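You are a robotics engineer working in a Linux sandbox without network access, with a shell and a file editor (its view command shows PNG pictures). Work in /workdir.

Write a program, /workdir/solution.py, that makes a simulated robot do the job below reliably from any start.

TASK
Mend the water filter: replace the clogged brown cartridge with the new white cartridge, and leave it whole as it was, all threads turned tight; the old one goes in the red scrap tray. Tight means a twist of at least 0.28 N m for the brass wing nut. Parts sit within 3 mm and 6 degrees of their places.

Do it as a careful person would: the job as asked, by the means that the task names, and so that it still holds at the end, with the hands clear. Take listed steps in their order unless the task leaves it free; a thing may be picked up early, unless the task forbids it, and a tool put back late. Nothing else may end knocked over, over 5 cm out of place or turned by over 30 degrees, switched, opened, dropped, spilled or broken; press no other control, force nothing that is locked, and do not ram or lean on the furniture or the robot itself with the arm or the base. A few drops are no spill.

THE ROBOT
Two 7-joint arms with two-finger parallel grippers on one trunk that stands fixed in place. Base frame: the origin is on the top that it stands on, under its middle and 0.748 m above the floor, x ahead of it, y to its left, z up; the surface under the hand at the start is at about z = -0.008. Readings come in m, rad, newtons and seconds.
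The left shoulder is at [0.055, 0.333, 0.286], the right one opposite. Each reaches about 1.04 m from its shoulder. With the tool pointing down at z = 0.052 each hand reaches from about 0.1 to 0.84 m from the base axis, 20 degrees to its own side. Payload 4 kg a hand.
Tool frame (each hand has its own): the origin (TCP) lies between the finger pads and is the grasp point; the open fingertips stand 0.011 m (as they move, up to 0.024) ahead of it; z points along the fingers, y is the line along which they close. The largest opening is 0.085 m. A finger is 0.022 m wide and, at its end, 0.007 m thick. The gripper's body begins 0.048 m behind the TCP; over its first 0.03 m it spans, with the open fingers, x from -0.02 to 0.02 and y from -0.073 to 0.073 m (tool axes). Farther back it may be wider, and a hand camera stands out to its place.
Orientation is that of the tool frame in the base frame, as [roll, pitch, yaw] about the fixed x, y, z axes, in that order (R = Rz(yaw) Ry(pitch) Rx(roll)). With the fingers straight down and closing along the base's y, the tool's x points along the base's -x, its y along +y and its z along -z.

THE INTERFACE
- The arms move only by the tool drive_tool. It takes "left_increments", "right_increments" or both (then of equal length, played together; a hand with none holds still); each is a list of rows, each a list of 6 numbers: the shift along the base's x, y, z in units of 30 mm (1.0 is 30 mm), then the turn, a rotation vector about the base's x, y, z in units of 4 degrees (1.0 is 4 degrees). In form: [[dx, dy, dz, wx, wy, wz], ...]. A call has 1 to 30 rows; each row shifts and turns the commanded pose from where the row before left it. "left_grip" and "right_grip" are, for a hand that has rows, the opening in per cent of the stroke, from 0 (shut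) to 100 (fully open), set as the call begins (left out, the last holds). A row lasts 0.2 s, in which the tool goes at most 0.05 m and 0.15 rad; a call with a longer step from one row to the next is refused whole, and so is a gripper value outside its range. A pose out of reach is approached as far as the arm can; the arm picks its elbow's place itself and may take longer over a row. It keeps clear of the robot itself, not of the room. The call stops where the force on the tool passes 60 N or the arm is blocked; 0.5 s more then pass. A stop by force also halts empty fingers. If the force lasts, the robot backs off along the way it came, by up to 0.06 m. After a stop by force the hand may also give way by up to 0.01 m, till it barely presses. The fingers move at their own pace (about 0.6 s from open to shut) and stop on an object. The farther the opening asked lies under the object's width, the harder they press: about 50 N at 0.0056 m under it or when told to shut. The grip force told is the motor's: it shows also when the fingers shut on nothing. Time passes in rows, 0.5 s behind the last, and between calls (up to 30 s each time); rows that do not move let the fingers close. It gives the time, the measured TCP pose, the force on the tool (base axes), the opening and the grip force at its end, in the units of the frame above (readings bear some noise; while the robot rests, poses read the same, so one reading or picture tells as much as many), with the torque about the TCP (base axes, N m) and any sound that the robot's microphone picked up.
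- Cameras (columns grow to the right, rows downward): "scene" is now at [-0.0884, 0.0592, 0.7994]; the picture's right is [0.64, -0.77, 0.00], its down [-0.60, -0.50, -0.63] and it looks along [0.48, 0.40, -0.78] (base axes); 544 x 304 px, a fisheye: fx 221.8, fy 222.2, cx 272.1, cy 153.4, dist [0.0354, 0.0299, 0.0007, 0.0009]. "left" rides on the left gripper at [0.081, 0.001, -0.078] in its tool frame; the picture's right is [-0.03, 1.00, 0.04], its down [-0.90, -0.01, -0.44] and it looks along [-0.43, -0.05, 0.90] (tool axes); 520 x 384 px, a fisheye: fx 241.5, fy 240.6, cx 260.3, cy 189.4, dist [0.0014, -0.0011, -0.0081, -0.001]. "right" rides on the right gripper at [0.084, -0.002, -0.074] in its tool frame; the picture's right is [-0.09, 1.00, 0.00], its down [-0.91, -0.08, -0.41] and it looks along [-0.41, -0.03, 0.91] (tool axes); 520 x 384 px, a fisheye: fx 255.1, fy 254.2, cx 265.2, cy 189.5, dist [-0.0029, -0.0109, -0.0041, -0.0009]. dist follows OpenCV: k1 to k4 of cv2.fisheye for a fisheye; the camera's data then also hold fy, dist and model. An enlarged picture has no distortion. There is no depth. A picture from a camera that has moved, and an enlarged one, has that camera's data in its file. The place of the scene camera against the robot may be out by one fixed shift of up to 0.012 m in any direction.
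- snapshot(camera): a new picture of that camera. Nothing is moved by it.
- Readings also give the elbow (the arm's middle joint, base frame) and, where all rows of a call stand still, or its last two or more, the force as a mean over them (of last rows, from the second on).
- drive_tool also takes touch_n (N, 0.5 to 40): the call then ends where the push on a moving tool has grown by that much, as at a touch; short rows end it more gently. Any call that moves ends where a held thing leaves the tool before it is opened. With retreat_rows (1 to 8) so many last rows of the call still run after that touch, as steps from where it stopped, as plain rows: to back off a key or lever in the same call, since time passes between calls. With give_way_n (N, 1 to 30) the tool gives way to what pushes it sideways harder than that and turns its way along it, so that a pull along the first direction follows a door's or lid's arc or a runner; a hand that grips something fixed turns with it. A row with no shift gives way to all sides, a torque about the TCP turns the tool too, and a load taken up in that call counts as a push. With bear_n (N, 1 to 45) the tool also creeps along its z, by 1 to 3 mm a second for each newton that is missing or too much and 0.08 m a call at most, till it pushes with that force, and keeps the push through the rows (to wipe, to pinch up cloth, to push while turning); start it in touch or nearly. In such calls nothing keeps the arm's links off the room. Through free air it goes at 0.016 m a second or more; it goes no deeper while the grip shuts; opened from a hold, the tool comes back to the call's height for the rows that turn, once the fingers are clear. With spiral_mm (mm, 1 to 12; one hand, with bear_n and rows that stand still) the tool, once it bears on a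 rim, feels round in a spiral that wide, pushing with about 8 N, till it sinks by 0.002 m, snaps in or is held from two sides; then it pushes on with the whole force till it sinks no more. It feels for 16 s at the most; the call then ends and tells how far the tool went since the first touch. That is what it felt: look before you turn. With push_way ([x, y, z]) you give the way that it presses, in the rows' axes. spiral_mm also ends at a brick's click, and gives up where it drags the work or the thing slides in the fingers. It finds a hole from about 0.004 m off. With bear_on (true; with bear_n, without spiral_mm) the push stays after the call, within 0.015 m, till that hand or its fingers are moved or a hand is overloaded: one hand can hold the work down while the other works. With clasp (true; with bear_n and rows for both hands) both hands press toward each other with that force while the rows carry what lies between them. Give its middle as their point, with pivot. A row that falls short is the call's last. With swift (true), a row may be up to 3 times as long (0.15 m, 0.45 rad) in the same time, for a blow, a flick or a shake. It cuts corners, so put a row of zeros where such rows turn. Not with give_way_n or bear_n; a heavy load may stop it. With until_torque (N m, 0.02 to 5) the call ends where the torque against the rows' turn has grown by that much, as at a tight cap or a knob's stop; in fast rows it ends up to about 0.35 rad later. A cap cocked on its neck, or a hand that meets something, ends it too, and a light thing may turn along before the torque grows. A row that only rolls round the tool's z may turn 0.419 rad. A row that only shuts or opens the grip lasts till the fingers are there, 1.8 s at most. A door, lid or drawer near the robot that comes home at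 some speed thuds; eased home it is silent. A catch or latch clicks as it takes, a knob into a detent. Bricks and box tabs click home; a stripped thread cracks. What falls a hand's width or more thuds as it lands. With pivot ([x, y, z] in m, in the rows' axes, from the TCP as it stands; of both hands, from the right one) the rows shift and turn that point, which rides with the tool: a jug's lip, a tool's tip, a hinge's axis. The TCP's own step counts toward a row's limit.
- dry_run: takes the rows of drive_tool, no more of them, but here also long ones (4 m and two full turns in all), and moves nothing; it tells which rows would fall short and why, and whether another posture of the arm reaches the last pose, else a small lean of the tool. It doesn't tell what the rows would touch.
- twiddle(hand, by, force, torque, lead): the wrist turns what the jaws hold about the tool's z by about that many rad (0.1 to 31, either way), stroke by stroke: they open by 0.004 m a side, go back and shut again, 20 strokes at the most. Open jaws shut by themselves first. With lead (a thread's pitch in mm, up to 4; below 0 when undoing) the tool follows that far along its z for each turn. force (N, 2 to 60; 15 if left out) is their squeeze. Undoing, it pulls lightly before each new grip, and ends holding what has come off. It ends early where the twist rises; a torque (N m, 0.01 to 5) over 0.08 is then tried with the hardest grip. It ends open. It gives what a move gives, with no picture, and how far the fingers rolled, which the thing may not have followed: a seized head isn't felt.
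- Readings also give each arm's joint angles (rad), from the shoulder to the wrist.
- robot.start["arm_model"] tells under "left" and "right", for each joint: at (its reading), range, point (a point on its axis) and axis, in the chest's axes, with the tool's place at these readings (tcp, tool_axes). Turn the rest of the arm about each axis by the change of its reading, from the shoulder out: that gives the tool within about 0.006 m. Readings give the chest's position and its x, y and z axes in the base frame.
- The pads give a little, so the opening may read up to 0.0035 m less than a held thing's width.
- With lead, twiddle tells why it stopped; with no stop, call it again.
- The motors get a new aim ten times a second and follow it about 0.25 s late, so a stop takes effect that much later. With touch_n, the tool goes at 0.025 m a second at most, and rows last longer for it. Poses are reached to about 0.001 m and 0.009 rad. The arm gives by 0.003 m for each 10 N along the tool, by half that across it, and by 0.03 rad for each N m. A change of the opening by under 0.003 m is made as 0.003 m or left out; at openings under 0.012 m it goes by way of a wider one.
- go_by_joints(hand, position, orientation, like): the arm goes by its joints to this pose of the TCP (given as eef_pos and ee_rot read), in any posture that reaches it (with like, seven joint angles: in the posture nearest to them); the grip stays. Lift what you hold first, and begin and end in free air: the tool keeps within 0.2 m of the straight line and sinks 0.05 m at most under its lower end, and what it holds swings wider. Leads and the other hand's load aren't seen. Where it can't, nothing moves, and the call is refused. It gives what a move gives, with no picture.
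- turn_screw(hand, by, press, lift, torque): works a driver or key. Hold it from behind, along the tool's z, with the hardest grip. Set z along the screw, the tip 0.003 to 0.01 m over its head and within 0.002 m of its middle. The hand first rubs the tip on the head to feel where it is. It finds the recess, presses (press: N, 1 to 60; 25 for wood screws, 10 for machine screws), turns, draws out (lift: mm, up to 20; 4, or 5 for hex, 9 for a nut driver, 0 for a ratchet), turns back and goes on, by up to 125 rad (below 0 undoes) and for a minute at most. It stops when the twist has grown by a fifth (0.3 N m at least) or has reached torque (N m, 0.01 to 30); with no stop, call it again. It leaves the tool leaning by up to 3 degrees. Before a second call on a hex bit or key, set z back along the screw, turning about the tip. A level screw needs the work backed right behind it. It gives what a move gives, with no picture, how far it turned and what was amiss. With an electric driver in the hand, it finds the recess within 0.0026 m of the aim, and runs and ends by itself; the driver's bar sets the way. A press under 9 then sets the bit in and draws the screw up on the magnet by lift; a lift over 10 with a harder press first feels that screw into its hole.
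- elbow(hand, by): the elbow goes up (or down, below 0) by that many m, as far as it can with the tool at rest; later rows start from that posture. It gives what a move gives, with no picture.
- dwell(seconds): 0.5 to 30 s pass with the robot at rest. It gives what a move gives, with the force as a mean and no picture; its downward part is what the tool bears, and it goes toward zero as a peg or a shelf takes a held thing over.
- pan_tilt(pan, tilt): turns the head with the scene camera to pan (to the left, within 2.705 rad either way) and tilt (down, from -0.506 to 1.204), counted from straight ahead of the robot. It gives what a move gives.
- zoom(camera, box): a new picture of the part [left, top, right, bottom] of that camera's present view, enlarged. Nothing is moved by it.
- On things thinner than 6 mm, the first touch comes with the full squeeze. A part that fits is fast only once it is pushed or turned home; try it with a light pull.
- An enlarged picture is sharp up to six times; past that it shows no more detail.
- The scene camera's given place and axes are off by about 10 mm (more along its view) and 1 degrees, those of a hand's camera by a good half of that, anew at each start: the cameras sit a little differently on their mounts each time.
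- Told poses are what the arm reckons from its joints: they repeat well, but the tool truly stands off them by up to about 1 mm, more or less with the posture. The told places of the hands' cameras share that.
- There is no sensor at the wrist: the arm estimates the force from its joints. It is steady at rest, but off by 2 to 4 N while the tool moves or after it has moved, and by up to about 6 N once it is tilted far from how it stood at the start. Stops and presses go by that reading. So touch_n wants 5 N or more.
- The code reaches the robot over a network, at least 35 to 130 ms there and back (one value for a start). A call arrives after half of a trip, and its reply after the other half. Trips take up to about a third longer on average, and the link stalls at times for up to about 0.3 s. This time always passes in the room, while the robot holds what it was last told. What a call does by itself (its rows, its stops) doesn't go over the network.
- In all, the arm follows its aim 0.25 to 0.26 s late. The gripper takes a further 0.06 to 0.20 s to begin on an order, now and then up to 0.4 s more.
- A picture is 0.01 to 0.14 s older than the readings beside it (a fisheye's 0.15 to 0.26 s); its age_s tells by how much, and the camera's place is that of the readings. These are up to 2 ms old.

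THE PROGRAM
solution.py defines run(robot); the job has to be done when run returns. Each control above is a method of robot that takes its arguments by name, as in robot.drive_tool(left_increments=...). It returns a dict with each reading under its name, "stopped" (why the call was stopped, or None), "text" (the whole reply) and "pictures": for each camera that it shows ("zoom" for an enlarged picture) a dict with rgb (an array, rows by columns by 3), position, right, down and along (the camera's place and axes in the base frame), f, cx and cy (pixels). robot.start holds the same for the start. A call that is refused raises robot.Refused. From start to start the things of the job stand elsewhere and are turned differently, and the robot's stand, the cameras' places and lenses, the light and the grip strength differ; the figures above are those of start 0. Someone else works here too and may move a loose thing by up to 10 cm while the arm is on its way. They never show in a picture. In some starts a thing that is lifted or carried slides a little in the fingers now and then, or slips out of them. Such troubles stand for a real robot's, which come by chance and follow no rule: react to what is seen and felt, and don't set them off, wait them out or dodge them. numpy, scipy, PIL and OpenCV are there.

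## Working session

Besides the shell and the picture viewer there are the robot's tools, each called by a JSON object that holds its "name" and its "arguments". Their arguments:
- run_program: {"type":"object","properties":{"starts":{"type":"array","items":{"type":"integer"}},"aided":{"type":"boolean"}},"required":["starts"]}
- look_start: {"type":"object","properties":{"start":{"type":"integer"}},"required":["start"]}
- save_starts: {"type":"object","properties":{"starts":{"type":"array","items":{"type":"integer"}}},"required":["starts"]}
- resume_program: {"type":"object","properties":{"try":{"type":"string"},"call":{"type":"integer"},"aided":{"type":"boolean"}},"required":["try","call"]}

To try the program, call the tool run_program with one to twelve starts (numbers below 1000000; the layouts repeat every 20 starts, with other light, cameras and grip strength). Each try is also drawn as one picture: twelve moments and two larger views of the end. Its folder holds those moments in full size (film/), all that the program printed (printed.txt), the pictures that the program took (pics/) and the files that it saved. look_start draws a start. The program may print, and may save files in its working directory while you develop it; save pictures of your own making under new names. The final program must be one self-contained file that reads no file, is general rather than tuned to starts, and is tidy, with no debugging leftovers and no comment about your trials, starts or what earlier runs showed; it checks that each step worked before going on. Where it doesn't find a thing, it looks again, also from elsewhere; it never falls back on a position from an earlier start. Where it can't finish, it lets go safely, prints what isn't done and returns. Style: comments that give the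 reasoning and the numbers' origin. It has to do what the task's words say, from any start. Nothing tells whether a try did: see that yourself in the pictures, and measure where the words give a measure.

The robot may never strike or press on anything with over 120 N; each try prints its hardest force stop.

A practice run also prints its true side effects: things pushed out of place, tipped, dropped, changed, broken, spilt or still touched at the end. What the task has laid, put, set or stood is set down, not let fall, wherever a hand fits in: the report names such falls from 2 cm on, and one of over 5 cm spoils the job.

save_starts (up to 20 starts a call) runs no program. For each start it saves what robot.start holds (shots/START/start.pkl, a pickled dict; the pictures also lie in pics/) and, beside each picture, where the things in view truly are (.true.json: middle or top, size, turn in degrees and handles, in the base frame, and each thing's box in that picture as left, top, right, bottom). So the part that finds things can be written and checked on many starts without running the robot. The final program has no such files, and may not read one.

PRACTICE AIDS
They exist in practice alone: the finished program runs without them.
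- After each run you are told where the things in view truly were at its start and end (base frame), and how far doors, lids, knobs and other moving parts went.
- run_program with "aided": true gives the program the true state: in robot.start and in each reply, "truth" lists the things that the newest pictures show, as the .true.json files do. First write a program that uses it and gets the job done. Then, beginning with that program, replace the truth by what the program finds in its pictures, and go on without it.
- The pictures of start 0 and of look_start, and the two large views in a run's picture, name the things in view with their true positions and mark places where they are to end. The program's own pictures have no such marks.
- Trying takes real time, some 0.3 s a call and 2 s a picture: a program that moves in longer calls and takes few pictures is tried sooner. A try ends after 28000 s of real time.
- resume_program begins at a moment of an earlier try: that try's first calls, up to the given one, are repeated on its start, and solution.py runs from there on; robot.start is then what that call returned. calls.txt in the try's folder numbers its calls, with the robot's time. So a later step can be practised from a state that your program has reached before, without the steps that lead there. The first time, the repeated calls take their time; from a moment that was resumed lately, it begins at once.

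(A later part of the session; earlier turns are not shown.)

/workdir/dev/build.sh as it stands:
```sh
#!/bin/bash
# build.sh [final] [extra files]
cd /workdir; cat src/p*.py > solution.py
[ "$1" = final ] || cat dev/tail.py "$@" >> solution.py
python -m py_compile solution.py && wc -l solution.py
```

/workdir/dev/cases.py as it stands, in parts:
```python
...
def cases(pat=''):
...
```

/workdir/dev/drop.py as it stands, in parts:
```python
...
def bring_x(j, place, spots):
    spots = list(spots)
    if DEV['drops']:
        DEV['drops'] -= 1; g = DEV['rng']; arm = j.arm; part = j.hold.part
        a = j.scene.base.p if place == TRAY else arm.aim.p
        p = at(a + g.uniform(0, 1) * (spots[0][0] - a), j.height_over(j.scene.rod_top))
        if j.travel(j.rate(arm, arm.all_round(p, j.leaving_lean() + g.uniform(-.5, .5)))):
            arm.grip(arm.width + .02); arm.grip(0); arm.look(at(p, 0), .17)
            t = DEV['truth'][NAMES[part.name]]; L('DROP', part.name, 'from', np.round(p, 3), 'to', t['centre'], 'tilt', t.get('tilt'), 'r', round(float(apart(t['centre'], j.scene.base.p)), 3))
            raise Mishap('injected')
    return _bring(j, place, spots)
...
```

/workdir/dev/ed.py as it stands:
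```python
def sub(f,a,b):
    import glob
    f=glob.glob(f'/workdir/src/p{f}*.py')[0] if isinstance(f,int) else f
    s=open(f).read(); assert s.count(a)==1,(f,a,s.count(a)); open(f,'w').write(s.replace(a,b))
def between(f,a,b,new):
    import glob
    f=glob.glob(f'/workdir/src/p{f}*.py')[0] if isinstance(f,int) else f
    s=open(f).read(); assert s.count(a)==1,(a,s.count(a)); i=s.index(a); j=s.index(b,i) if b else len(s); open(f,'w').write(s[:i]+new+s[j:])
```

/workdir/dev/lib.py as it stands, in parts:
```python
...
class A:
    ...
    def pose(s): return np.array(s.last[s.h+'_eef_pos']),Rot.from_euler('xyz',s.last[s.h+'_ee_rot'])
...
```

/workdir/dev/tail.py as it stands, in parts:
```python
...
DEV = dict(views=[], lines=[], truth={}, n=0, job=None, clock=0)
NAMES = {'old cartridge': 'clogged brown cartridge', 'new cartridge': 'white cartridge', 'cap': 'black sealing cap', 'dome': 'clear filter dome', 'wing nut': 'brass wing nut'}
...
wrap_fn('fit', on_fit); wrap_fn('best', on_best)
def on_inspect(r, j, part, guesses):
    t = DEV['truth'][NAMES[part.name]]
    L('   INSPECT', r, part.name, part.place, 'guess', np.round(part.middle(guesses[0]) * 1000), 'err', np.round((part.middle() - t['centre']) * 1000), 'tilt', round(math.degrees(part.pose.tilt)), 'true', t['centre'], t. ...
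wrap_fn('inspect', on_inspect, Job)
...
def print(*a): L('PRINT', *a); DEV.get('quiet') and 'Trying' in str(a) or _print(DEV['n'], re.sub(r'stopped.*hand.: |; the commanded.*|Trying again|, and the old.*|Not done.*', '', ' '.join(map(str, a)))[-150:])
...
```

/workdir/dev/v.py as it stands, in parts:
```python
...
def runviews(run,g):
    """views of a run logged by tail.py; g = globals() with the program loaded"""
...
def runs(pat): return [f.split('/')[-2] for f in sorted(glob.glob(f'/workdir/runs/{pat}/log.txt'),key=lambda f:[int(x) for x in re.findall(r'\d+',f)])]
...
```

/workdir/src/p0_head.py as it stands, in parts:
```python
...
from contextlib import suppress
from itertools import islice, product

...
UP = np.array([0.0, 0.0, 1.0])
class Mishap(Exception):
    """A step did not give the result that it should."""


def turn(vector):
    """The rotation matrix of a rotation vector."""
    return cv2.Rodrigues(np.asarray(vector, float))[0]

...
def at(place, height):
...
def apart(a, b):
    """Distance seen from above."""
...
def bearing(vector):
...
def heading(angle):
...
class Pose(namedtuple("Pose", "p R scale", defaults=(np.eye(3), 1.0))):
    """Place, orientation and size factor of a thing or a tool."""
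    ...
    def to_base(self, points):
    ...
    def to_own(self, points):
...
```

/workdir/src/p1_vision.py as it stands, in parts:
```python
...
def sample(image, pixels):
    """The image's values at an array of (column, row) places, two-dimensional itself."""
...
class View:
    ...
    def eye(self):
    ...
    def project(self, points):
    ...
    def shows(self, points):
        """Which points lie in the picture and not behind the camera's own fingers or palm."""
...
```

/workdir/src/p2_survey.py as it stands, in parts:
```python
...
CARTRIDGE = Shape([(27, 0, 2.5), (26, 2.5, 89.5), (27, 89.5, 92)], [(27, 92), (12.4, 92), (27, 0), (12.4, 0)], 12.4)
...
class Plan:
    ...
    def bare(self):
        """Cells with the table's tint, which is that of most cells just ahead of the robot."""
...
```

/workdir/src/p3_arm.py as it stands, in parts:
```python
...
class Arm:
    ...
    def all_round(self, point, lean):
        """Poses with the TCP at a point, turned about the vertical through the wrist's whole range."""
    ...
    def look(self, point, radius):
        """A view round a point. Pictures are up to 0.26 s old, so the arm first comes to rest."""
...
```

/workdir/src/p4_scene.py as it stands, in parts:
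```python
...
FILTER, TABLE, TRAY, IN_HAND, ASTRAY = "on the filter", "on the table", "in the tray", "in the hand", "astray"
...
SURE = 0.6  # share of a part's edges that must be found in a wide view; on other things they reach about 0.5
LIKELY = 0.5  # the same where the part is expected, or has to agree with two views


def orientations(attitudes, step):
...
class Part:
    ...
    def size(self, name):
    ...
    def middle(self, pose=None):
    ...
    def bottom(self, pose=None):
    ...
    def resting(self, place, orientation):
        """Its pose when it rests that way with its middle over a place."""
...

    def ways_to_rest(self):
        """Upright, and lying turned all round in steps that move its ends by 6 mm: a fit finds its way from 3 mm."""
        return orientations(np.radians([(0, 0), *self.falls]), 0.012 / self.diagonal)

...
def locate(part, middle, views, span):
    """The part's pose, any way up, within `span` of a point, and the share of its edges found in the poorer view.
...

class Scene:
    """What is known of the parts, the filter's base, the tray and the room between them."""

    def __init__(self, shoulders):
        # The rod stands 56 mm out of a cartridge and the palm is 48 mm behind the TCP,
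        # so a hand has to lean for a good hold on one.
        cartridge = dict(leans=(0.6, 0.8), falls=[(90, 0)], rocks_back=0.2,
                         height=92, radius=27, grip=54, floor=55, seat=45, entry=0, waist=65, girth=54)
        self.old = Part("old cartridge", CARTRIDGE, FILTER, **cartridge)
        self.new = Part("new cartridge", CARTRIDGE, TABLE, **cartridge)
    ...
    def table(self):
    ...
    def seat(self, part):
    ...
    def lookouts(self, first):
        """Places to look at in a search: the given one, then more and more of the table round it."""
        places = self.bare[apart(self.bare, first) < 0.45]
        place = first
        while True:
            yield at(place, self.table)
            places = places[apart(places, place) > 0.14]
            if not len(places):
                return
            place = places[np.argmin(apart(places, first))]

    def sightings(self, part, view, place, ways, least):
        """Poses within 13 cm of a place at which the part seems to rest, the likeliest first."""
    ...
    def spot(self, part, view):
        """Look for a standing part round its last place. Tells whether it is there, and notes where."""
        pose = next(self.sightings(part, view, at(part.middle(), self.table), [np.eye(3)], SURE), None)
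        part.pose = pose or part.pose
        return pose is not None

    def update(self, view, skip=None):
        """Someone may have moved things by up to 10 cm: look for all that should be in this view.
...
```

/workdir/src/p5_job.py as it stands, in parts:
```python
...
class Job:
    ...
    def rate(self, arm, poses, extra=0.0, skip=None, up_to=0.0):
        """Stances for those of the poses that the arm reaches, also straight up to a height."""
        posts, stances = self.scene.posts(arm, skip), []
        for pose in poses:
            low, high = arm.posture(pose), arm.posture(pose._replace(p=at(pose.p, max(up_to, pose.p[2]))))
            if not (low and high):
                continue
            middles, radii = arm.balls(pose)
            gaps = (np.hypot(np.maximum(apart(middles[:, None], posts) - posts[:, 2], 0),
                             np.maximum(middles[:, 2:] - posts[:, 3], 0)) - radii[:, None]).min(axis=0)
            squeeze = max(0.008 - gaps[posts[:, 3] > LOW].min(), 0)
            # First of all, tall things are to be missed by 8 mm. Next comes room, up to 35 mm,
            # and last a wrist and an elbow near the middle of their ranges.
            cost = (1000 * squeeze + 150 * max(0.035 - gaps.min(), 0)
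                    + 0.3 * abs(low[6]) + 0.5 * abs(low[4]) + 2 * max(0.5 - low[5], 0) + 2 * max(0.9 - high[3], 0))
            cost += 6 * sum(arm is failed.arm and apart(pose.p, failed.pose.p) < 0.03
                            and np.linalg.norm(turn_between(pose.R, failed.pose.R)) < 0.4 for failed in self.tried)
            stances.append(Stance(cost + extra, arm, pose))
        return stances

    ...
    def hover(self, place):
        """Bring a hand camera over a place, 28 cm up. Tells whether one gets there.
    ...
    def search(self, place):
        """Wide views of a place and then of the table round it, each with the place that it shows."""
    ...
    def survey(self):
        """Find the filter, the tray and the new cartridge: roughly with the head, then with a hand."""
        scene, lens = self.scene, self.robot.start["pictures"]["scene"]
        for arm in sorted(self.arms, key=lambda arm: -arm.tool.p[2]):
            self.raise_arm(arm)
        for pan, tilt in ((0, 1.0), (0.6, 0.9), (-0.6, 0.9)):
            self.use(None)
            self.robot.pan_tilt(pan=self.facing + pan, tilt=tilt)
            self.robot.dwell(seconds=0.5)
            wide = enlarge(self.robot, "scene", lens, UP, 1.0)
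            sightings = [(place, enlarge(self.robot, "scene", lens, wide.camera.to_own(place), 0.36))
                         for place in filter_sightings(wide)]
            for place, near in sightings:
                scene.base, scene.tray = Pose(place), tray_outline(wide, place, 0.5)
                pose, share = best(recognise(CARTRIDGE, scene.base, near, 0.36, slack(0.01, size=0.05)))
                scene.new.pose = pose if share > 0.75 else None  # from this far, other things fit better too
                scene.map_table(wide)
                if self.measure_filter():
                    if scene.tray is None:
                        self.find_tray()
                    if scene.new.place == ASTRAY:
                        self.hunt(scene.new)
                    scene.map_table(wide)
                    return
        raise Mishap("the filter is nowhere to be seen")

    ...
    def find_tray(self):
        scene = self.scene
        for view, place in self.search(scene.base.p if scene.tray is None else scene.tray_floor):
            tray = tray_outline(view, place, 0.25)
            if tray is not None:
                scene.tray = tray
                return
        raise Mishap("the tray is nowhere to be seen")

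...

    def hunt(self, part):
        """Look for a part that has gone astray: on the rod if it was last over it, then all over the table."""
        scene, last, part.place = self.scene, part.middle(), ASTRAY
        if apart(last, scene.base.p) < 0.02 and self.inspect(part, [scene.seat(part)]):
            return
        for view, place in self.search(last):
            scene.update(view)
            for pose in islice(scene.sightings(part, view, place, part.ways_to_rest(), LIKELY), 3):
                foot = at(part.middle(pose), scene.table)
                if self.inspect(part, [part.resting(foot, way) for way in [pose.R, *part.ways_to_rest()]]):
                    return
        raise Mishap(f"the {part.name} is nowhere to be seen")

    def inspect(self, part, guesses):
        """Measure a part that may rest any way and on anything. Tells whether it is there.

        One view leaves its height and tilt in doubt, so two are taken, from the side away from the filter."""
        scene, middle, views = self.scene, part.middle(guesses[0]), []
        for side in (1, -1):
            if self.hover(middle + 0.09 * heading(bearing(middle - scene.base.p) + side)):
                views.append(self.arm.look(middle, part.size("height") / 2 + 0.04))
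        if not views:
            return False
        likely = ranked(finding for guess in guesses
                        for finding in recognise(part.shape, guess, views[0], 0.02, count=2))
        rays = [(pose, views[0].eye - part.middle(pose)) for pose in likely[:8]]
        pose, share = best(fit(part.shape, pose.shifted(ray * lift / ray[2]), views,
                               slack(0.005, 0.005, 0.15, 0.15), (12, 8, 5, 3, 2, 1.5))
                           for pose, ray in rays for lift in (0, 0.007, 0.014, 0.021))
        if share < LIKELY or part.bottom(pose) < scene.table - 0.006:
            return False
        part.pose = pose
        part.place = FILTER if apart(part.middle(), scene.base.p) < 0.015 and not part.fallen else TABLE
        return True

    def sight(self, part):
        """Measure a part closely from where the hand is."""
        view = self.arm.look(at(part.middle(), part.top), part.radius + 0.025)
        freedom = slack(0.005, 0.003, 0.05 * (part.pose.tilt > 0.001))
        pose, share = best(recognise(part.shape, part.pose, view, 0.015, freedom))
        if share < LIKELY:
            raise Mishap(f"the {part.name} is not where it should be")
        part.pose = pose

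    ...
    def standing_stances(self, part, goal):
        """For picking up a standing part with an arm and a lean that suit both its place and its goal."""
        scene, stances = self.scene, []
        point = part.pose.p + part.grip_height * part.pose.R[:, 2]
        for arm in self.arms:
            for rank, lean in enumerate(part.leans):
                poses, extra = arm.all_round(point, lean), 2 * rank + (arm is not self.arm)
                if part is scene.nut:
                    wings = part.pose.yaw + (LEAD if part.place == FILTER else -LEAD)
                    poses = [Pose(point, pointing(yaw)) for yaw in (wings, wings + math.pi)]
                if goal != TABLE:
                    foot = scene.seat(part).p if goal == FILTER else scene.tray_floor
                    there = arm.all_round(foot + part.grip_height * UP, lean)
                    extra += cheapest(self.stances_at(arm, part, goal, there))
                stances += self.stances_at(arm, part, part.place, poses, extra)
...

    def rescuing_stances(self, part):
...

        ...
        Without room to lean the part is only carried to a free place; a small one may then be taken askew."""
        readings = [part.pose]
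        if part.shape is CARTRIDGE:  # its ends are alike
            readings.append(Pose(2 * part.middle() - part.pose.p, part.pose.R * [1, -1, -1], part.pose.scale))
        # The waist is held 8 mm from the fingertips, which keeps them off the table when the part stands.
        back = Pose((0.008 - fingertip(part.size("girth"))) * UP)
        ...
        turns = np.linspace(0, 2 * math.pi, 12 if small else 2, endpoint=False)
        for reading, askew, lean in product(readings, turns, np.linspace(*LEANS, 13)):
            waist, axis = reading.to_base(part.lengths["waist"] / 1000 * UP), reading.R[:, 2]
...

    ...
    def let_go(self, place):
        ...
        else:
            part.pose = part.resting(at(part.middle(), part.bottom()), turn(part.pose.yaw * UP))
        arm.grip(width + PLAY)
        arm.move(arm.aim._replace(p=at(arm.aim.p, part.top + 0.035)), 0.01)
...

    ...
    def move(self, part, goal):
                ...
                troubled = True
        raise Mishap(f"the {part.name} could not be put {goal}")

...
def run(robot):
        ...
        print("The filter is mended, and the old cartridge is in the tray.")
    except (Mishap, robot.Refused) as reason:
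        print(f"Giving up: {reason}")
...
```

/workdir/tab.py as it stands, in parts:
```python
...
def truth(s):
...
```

View /workdir/pics/m.png

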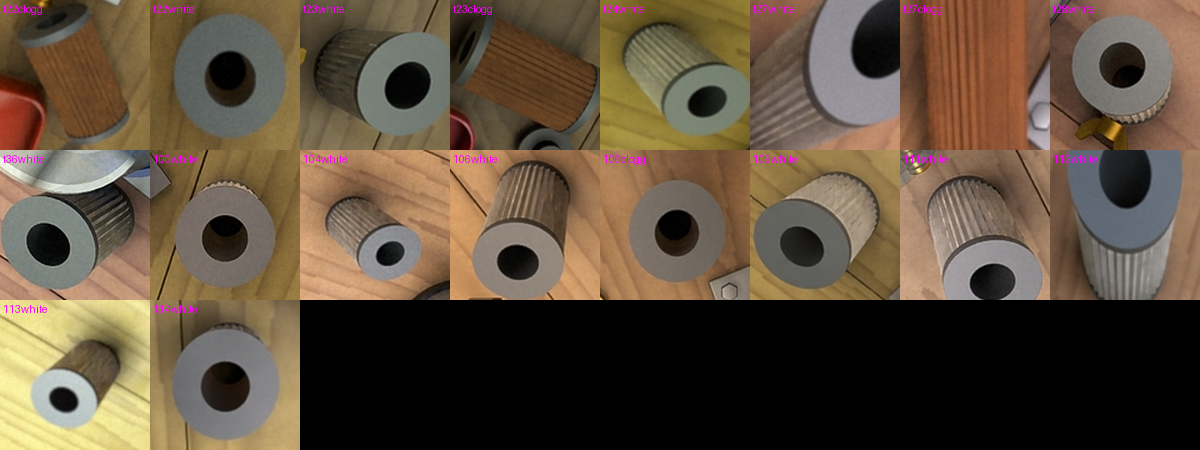

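```bash
cd /workdir/dev && export OMP_NUM_THREADS=1 OPENBLAS_NUM_THREADS=1 && cat > col2.py <<'E'
from cases import *
def redness(pose, view):
    side = 0.026 * heading(bearing(pose.to_own(view.eye)))
    points = pose.to_base([at(side, h) for h in np.linspace(0.02, 0.07, 9)])
    r, g, b = np.median(sample(view.rgb, view.project(points)[None])[0],axis=0)
    return round(float(r/g),2), round(float(r/b),1), int(view.shows(points).sum())
W=[];B=[]
for run in runs('021*')+runs('019*')+runs('017*'):
    L,vs=runviews(run,globals())
    for nm,O in (('clogged brown cartridge',B),('white cartridge',W)):
        o=[]
        for v in vs:
            t=v.truth.get(nm)
            if not t or t.get('tilt',0)>3 or v.tool is None or ('overlook' not in v.where and 'find' not in v.where): continue
            c=np.array(t['centre']); s=L['base'][2]
            if apart(c,L['base'][0])<.05 or c[2]>.07 or not v.shows(c) or not .06<apart(c,v.eye)<.25: continue
            r=redness(Pose(c-.046*s*UP,scale=s),v)
            if r[2]==9: o.append(r[0])
        if o: O.append((max(o) if O is W else min(o)))
print(sorted(W));print(sorted(B))
for tag,j,s,part,wide,views,t,m in cases('cartridge'):
    p,sh=locate(part,m,views,part.diagonal/5)
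    if sh>.42: print(tag,[redness(p,v) for v in views],t['tilt'])
E
python col2.py
```

```text
[1.03, 1.04, 1.06, 1.07, 1.08, 1.1, 1.11, 1.11, 1.12, 1.12, 1.13, 1.13, 1.14, 1.15, 1.15, 1.16, 1.16, 1.19, 1.2, 1.21, 1.26, 1.27, 1.3, 1.33, 1.35, 1.37]
[1.68, 1.83, 1.85, 1.86, 2.14, 2.86]
22 old cartridge [(1.54, 2.8, 9), (1.6, 3.2, 9)] 90
22 new cartridge [(1.09, 1.5, 9), (1.05, 1.3, 9)] 0
23 old cartridge [(1.58, 3.0, 9), (1.55, 2.9, 9)] 90
23 new cartridge [(0.98, 1.1, 9), (0.99, 1.1, 9)] 93
24 old cartridge [(1.49, 3.0, 9), (1.52, 3.1, 9)] 90
24 new cartridge [(1.01, 1.3, 9), (1.02, 1.4, 9)] 0
27 old cartridge [(1.83, 3.2, 9), (1.71, 2.8, 9)] 90
27 new cartridge [(1.08, 1.1, 9), (1.08, 1.1, 9)] 90
```

```bash
cd /workdir/dev && export OMP_NUM_THREADS=1 OPENBLAS_NUM_THREADS=1 && sed -i 's|return round(float(r/g),2), round(float(r/b),1),|R,G,_=np.median(view.rgb,axis=(0,1)); return round(float(r/g*G/R),2), round(float(r/b),1),|' col2.py && python col2.py
```

```text
[0.79, 0.79, 0.81, 0.86, 0.88, 0.88, 0.88, 0.9, 0.91, 0.92, 0.92, 0.95, 0.97, 0.98, 0.98, 0.99, 1.0, 1.0, 1.0, 1.01, 1.02, 1.04, 1.06, 1.07, 1.09, 1.11]
[1.33, 1.34, 1.38, 1.69, 1.7, 2.36]
22 old cartridge [(1.03, 2.8, 9), (1.29, 3.2, 9)] 90
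22 new cartridge [(0.94, 1.5, 9), (0.84, 1.3, 9)] 0
23 old cartridge [(1.3, 3.0, 9), (1.29, 2.9, 9)] 90
23 new cartridge [(0.86, 1.1, 9), (0.84, 1.1, 9)] 93
24 old cartridge [(1.27, 3.0, 9), (1.3, 3.1, 9)] 90
24 new cartridge [(0.86, 1.3, 9), (0.88, 1.4, 9)] 0
27 old cartridge [(1.37, 3.2, 9), (1.25, 2.8, 9)] 90
27 new cartridge [(0.78, 1.1, 9), (0.78, 1.1, 9)] 90
```

```bash
cd /workdir/dev && cat > e.py <<'E'
from ed import *
sub(0,'''    """A step did not give the result that it should."""
''','''    """A step did not give the result that it should."""


class Impasse(Exception):
    """Trying again would not help."""
''')
sub(4,'''LIKELY = 0.5  # the same where the part is expected, or has to agree with two views
''','''LIKELY = 0.5  # the same where the part is expected
PLAUSIBLE = 0.42  # the same in each of two views that have to agree; other things then reach about 0.33
''')
sub(4,'''    def ways_to_rest(self):
''','''    def stand(self):
        """Take it as having come to stand flat where it is."""
        self.pose = self.resting(at(self.middle(), self.bottom()), turn(self.pose.yaw * UP))

    def readings(self):
        """The poses that look like its own, the most upright first: a cartridge's ends are alike."""
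        turned_over = Pose(2 * self.middle() - self.pose.p, self.pose.R * [1, -1, -1], self.pose.scale)
        return sorted([self.pose] + [turned_over] * (self.shape is CARTRIDGE), key=lambda pose: pose.tilt)

    def ways_to_rest(self):
''')
sub(4,'''class Scene:
''','''def is_brown(pose, view):
    """Whether a cartridge's side is: for its green it then has 1.3 times the table's red, else 1.1 at the most."""
    side = 0.026 * heading(bearing(pose.to_own(view.eye)))
    pleat = sample(view.rgb, view.project(pose.to_base([np.linspace(at(side, 0.02), at(side, 0.07), 9)])))
    red, green, _ = np.median(pleat, axis=(0, 1)) / np.median(view.rgb + 1, axis=(0, 1))
    return red > 1.18 * green


class Scene:
''')
sub(4,'''        pose = next(self.sightings(part, view, at(part.middle(), self.table), [np.eye(3)], SURE), None)
''','''        sightings = self.sightings(part, view, at(part.middle(), self.table), [np.eye(3)], SURE)
        pose = min(sightings, key=lambda seen: apart(seen.p, part.pose.p) > 0.015, default=None)
''')
sub(4,'''        places = self.bare[apart(self.bare, first) < 0.45]
''','''        places = self.bare[apart(self.bare, first) < 0.7]
''')
between(5,'''    def hunt(self, part):''','''    def sight(self, part):''','''    def hunt(self, part):
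        """Look for a part that has gone astray: on the rod if it was last near it, then all over the table.
        The table is searched twice, as a part may still be rolling the first time."""
        scene, last, part.place = self.scene, part.middle(), ASTRAY
        if apart(last, scene.base.p) < 0.04 and self.inspect(part, part.middle(scene.seat(part))):
            return
        for view, place in chain(self.search(last), self.search(scene.base.p)):
            scene.update(view)
            for pose in islice(scene.sightings(part, view, place, part.ways_to_rest(), LIKELY), 3):
                if self.inspect(part, part.middle(pose)):
                    return
        raise Impasse(f"the {part.name} is nowhere to be seen")

    def inspect(self, part, middle):
        """Measure a part that may rest any way and on anything near a point. Tells whether it is there.

        One view leaves its height and tilt in doubt, so two are taken, from the side away from the filter."""
        scene, views = self.scene, []
        for side in (1, -1):
            if self.hover(middle + 0.09 * heading(bearing(middle - scene.base.p) + side)):
                views.append(self.arm.look(middle, part.size("height") / 2 + 0.04))
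        if not views:
            return False
        pose, share = locate(part, middle, views, part.diagonal / 5)
        if share < PLAUSIBLE or part.bottom(pose) < scene.table - 0.006:
            return False
        if part.shape is CARTRIDGE and any(is_brown(pose, view) for view in views) != (part is scene.old):
            return False
        part.pose = pose
        part.pose = part.readings()[0]
        if part.pose.tilt < 0.1:
            part.stand()
        on_rod = apart(part.middle(), scene.base.p) < 0.6 * part.size("radius") and not part.fallen
        part.place = FILTER if on_rod else TABLE
        return True

''')
sub(5,'''        readings = [part.pose]
        if part.shape is CARTRIDGE:  # its ends are alike
            readings.append(Pose(2 * part.middle() - part.pose.p, part.pose.R * [1, -1, -1], part.pose.scale))
''','')
sub(5,'product(readings, turns','product(part.readings(), turns')
sub(5,'''            part.pose = part.resting(at(part.middle(), part.bottom()), turn(part.pose.yaw * UP))
''','''            part.stand()
''')
sub(5,'''        point = part.pose.p + part.grip_height * part.pose.R[:, 2]
        for arm in self.arms:
            for rank, lean in enumerate(part.leans):
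                poses, extra = arm.all_round(point, lean), 2 * rank + (arm is not self.arm)
''','''        axis = part.pose.R[:, 2]
        point, tilt = part.pose.p + part.grip_height * axis, turn(np.cross(UP, axis))
        for arm in self.arms:
            for rank, lean in enumerate(part.leans):
                poses = [Pose(point, tilt @ pose.R) for pose in arm.all_round(point, lean)]
                extra = 2 * rank + (arm is not self.arm)
''')
sub(5,'''            # First of all, tall things are to be missed by 8 mm. Next comes room, up to 35 mm,
            # and last a wrist and an elbow near the middle of their ranges.
            cost = (1000 * squeeze + 150 * max(0.035 - gaps.min(), 0)
''','''            # First of all, tall things are to be missed by 8 mm. Next come room, up to 35 mm, and fingers
            # that stand level, and last a wrist and an elbow near the middle of their ranges.
            cost = (1000 * squeeze + 150 * max(0.035 - gaps.min(), 0) + 20 * abs(pose.R[2, 1])
''')
sub(5,'raise Mishap("the filter is nowhere','raise Impasse("the filter is nowhere')
sub(5,'raise Mishap("the tray is nowhere','raise Impasse("the tray is nowhere')
sub(5,'raise Mishap(f"the {part.name} could not be put','raise Impasse(f"the {part.name} could not be put')
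sub(5,'except (Mishap, robot.Refused) as reason','except (Mishap, Impasse, robot.Refused) as reason')
sub(0,'from itertools import islice, product','from itertools import chain, islice, product')
sub('tail.py','def on_inspect(r, j, part, guesses):','def on_inspect(r, j, part, middle):')
sub('tail.py','np.round(part.middle(guesses[0]) * 1000)','np.round(middle * 1000)')
sub('tail.py',"    t = DEV['truth'][NAMES[part.name]]\n","    t = DEV['truth'].get(NAMES[part.name], dict(centre=[0, 0, 0]))\n")
sub('drop.py','g.uniform(-.5, .5)','g.uniform(-.2, .2)')
E
python e.py && cd .. && dev/build.sh final
```

```text
1530 solution.py
```

```bash
cd /workdir && dev/build.sh dev/drop.py
```

```text
1629 solution.py
```

{"name": "run_program", "arguments": {"starts": [41,43,44,45,50,52,55,58], "aided": true}}

```text
start 41: the program ran to its end; ended at 3744 s after 1473 calls; force stops 1, the hardest at 80 N; side effects: none; picture: runs/022_start41/film.png
truly, at the start (base frame, m): white cartridge middle [0.292, -0.2, 0.037], turned -159.0 degrees; black sealing cap middle [0.299, -0.041, 0.131], turned -91.0 degrees; clear filter dome middle [0.299, -0.041, 0.102], turned -91.0 degrees; brass wing nut middle [0.299, -0.041, 0.18], turned -91.0 degrees; clogged brown cartridge middle [0.299, -0.041, 0.081], turned -91.0 degrees; bore scrap top [0.297, 0.209, -0.004], turned -87.0 degrees; leaflet middle [0.579, -0.007, 0.124], turned -105.0 degrees
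truly, at the end (base frame, m): white cartridge middle [0.3, -0.041, 0.081], turned -94.0 degrees; black sealing cap middle [0.3, -0.041, 0.131], turned 40.0 degrees; clear filter dome middle [0.3, -0.041, 0.102], turned 95.0 degrees; brass wing nut middle [0.299, -0.041, 0.18], turned -35.0 degrees; clogged brown cartridge middle [0.301, 0.214, 0.041], turned 173.0 degrees; bore scrap top [0.3, 0.213, -0.004], turned -86.0 degrees
1453 The filter is mended
end 1455 3744.2

start 43: the program ran to its end; ended at 1783 s after 775 calls; force stops 0; side effects: bore clogged was dropped, not set down; bore cartridge was dropped, not set down; bore dome was dropped, not set down; picture: runs/022_start43/film.png
truly, at the start (base frame, m): white cartridge middle [0.207, -0.174, 0.041], turned 147.0 degrees; black sealing cap middle [0.322, -0.114, 0.138], turned -79.0 degrees; clear filter dome middle [0.322, -0.114, 0.109], turned -79.0 degrees; brass wing nut middle [0.322, -0.114, 0.19], turned 180.0 degrees; clogged brown cartridge middle [0.322, -0.114, 0.087], turned -79.0 degrees; bore scrap top [0.267, 0.151, -0.002], turned -82.0 degrees; leaflet middle [0.573, -0.106, 0.124], turned -76.0 degrees
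truly, at the end (base frame, m): white cartridge middle [0.322, -0.114, 0.087], turned 87.0 degrees; black sealing cap middle [0.517, 0.032, 0.009], turned 151.0 degrees; clear filter dome middle [0.234, 0.001, 0.063], turned 101.0 degrees; brass wing nut middle [0.436, -0.432, 0.005], turned -41.0 degrees; clogged brown cartridge middle [0.27, 0.153, 0.045], turned -160.0 degrees; bore scrap top [0.267, 0.151, -0.002], turned -82.0 degrees
772 Giving up: the cap is nowhere to be seen
772 
end 773 1783.3

start 44: the simulator could not run this start; take another

start 45: the simulator could not run this start; take another

start 50: the program did not end by itself; ended at 1472 s after 696 calls; force stops 0; side effects: none; picture: runs/022_start50/film.png
truly, at the start (base frame, m): white cartridge middle [0.287, -0.232, 0.034], turned 127.0 degrees; black sealing cap middle [0.31, -0.037, 0.125], turned -85.0 degrees; clear filter dome middle [0.31, -0.037, 0.098], turned -85.0 degrees; brass wing nut middle [0.31, -0.037, 0.172], turned -85.0 degrees; clogged brown cartridge middle [0.31, -0.037, 0.077], turned -85.0 degrees; bore scrap top [0.308, 0.206, -0.006], turned -82.0 degrees; leaflet middle [0.616, -0.13, 0.119], turned -105.0 degrees; red scrap tray middle [0.308, 0.206, 0.006], turned -82.0 degrees
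truly, at the end (base frame, m): white cartridge middle [0.287, -0.232, 0.034], turned 127.0 degrees; black sealing cap middle [0.17, 0.066, 0.002], turned -141.0 degrees; clear filter dome middle [0.444, 0.067, 0.055], turned 55.0 degrees; brass wing nut middle [0.123, 0.16, 0.001], turned -145.0 degrees; clogged brown cartridge middle [0.427, -0.391, 0.016], turned 79.0 degrees; bore scrap top [0.308, 0.206, -0.006], turned -82.0 degrees; leaflet middle [0.616, -0.13, 0.119], turned -105.0 degrees

start 52: the program ran to its end; ended at 628 s after 344 calls; force stops 0; side effects: none; picture: runs/022_start52/film.png
truly, at the start (base frame, m): white cartridge middle [0.342, -0.228, 0.038], turned -58.0 degrees; black sealing cap middle [0.279, -0.071, 0.128], turned -87.0 degrees; clear filter dome middle [0.279, -0.071, 0.101], turned -87.0 degrees; brass wing nut middle [0.279, -0.071, 0.176], turned 13.0 degrees; clogged brown cartridge middle [0.279, -0.071, 0.081], turned -87.0 degrees; bore scrap top [0.241, 0.178, -0.001], turned -74.0 degrees; red scrap tray middle [0.241, 0.178, 0.01], turned -74.0 degrees; leaflet middle [0.556, -0.158, 0.121], turned -92.0 degrees
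truly, at the end (base frame, m): white cartridge middle [0.342, -0.228, 0.038], turned -58.0 degrees; black sealing cap middle [0.136, -0.257, 0.006], turned -94.0 degrees; clear filter dome middle [0.379, 0.034, 0.058], turned -82.0 degrees; brass wing nut middle [0.475, 0.157, 0.005], turned 58.0 degrees; clogged brown cartridge middle [0.28, -0.07, 0.081], turned -86.0 degrees; bore scrap top [0.241, 0.178, -0.001], turned -74.0 degrees
330 Giving up: the cap could not be put on the table
330 
end 331 628.4

start 55: the program did not end by itself; ended at 2598 s after 1230 calls; force stops 0; side effects: bore clogged was dropped, not set down; picture: runs/022_start55/film.png
truly, at the start (base frame, m): white cartridge middle [0.353, -0.289, 0.048], turned -16.0 degrees; black sealing cap middle [0.289, -0.018, 0.148], turned -85.0 degrees; clear filter dome middle [0.289, -0.018, 0.118], turned -85.0 degrees; brass wing nut middle [0.289, -0.018, 0.201], turned -1.0 degrees; clogged brown cartridge middle [0.289, -0.018, 0.095], turned -85.0 degrees; bore scrap top [0.272, 0.254, 0.003], turned -89.0 degrees; leaflet middle [0.57, -0.067, 0.138], turned -88.0 degrees
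truly, at the end (base frame, m): white cartridge middle [0.353, -0.289, 0.048], turned -16.0 degrees; black sealing cap middle [0.476, 0.331, 0.012], turned -124.0 degrees; clear filter dome middle [0.122, -0.129, 0.07], turned 121.0 degrees; brass wing nut middle [0.473, -0.43, 0.011], turned 123.0 degrees; clogged brown cartridge middle [0.243, 0.282, 0.031], turned 9.0 degrees; bore scrap top [0.272, 0.255, 0.003], turned -89.0 degrees; red scrap tray middle [0.272, 0.255, 0.013], turned -89.0 degrees; leaflet middle [0.57, -0.067, 0.138], turned -88.0 degrees

start 58: the program ran to its end; ended at 3161 s after 1243 calls; force stops 1, the hardest at 60 N; side effects: none; picture: runs/022_start58/film.png
truly, at the start (base frame, m): white cartridge middle [0.386, -0.195, 0.035], turned 106.0 degrees; black sealing cap middle [0.259, -0.097, 0.123], turned -87.0 degrees; clear filter dome middle [0.259, -0.097, 0.097], turned -87.0 degrees; brass wing nut middle [0.259, -0.097, 0.169], turned -87.0 degrees; clogged brown cartridge middle [0.259, -0.097, 0.077], turned -87.0 degrees; bore scrap top [0.253, 0.15, -0.003], turned -68.0 degrees; red scrap tray middle [0.253, 0.15, 0.007], turned -68.0 degrees
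truly, at the end (base frame, m): white cartridge middle [0.386, -0.195, 0.035], turned 106.0 degrees; black sealing cap middle [0.259, -0.097, 0.123], turned -87.0 degrees; clear filter dome middle [0.083, -0.134, 0.03], turned -101.0 degrees; brass wing nut middle [0.372, 0.042, 0.003], turned 51.0 degrees; clogged brown cartridge middle [0.259, -0.097, 0.077], turned -87.0 degrees; bore scrap top [0.253, 0.15, -0.003], turned -68.0 degrees
1076 Giving up: the dome could not be put on the table
1076 
end 1078 3161.2
```

```bash
cd /workdir; ls runs/022_start*; for s in 50 55; do tail -3 runs/022_start$s/printed.txt; tail -2 runs/022_start$s/calls.txt | cut -c1-200; done; free -m; df -h /workdir | tail -1; dmesg 2>/dev/null | tail -3
```

```text
runs/022_start41:
calls.txt
film
film.png
log.pkl
log.txt
pics
printed.txt
solution.py

runs/022_start43:
calls.txt
film
film.png
log.pkl
log.txt
pics
printed.txt
solution.py

runs/022_start44:
pics
printed.txt
solution.py

runs/022_start45:
pics
printed.txt
solution.py

runs/022_start50:
calls.txt
film
film.png
pics
printed.txt
solution.py

runs/022_start52:
calls.txt
film
film.png
log.pkl
log.txt
pics
printed.txt
solution.py

runs/022_start55:
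calls.txt
film
film.png
pics
printed.txt
solution.py

runs/022_start58:
calls.txt
film
film.png
log.pkl
log.txt
pics
printed.txt
solution.py
671 1442.0 s drive_tool
672 1472.1 s zoom
1034 2595.7 s drive_tool
1035 2597.8 s zoom
               total        used        free      shared  buff/cache   available
Mem:            3984         261        3806          13          80        3722
Swap:              0           0           0
/dev/vda        252G  3.5G   78G   5% /
```

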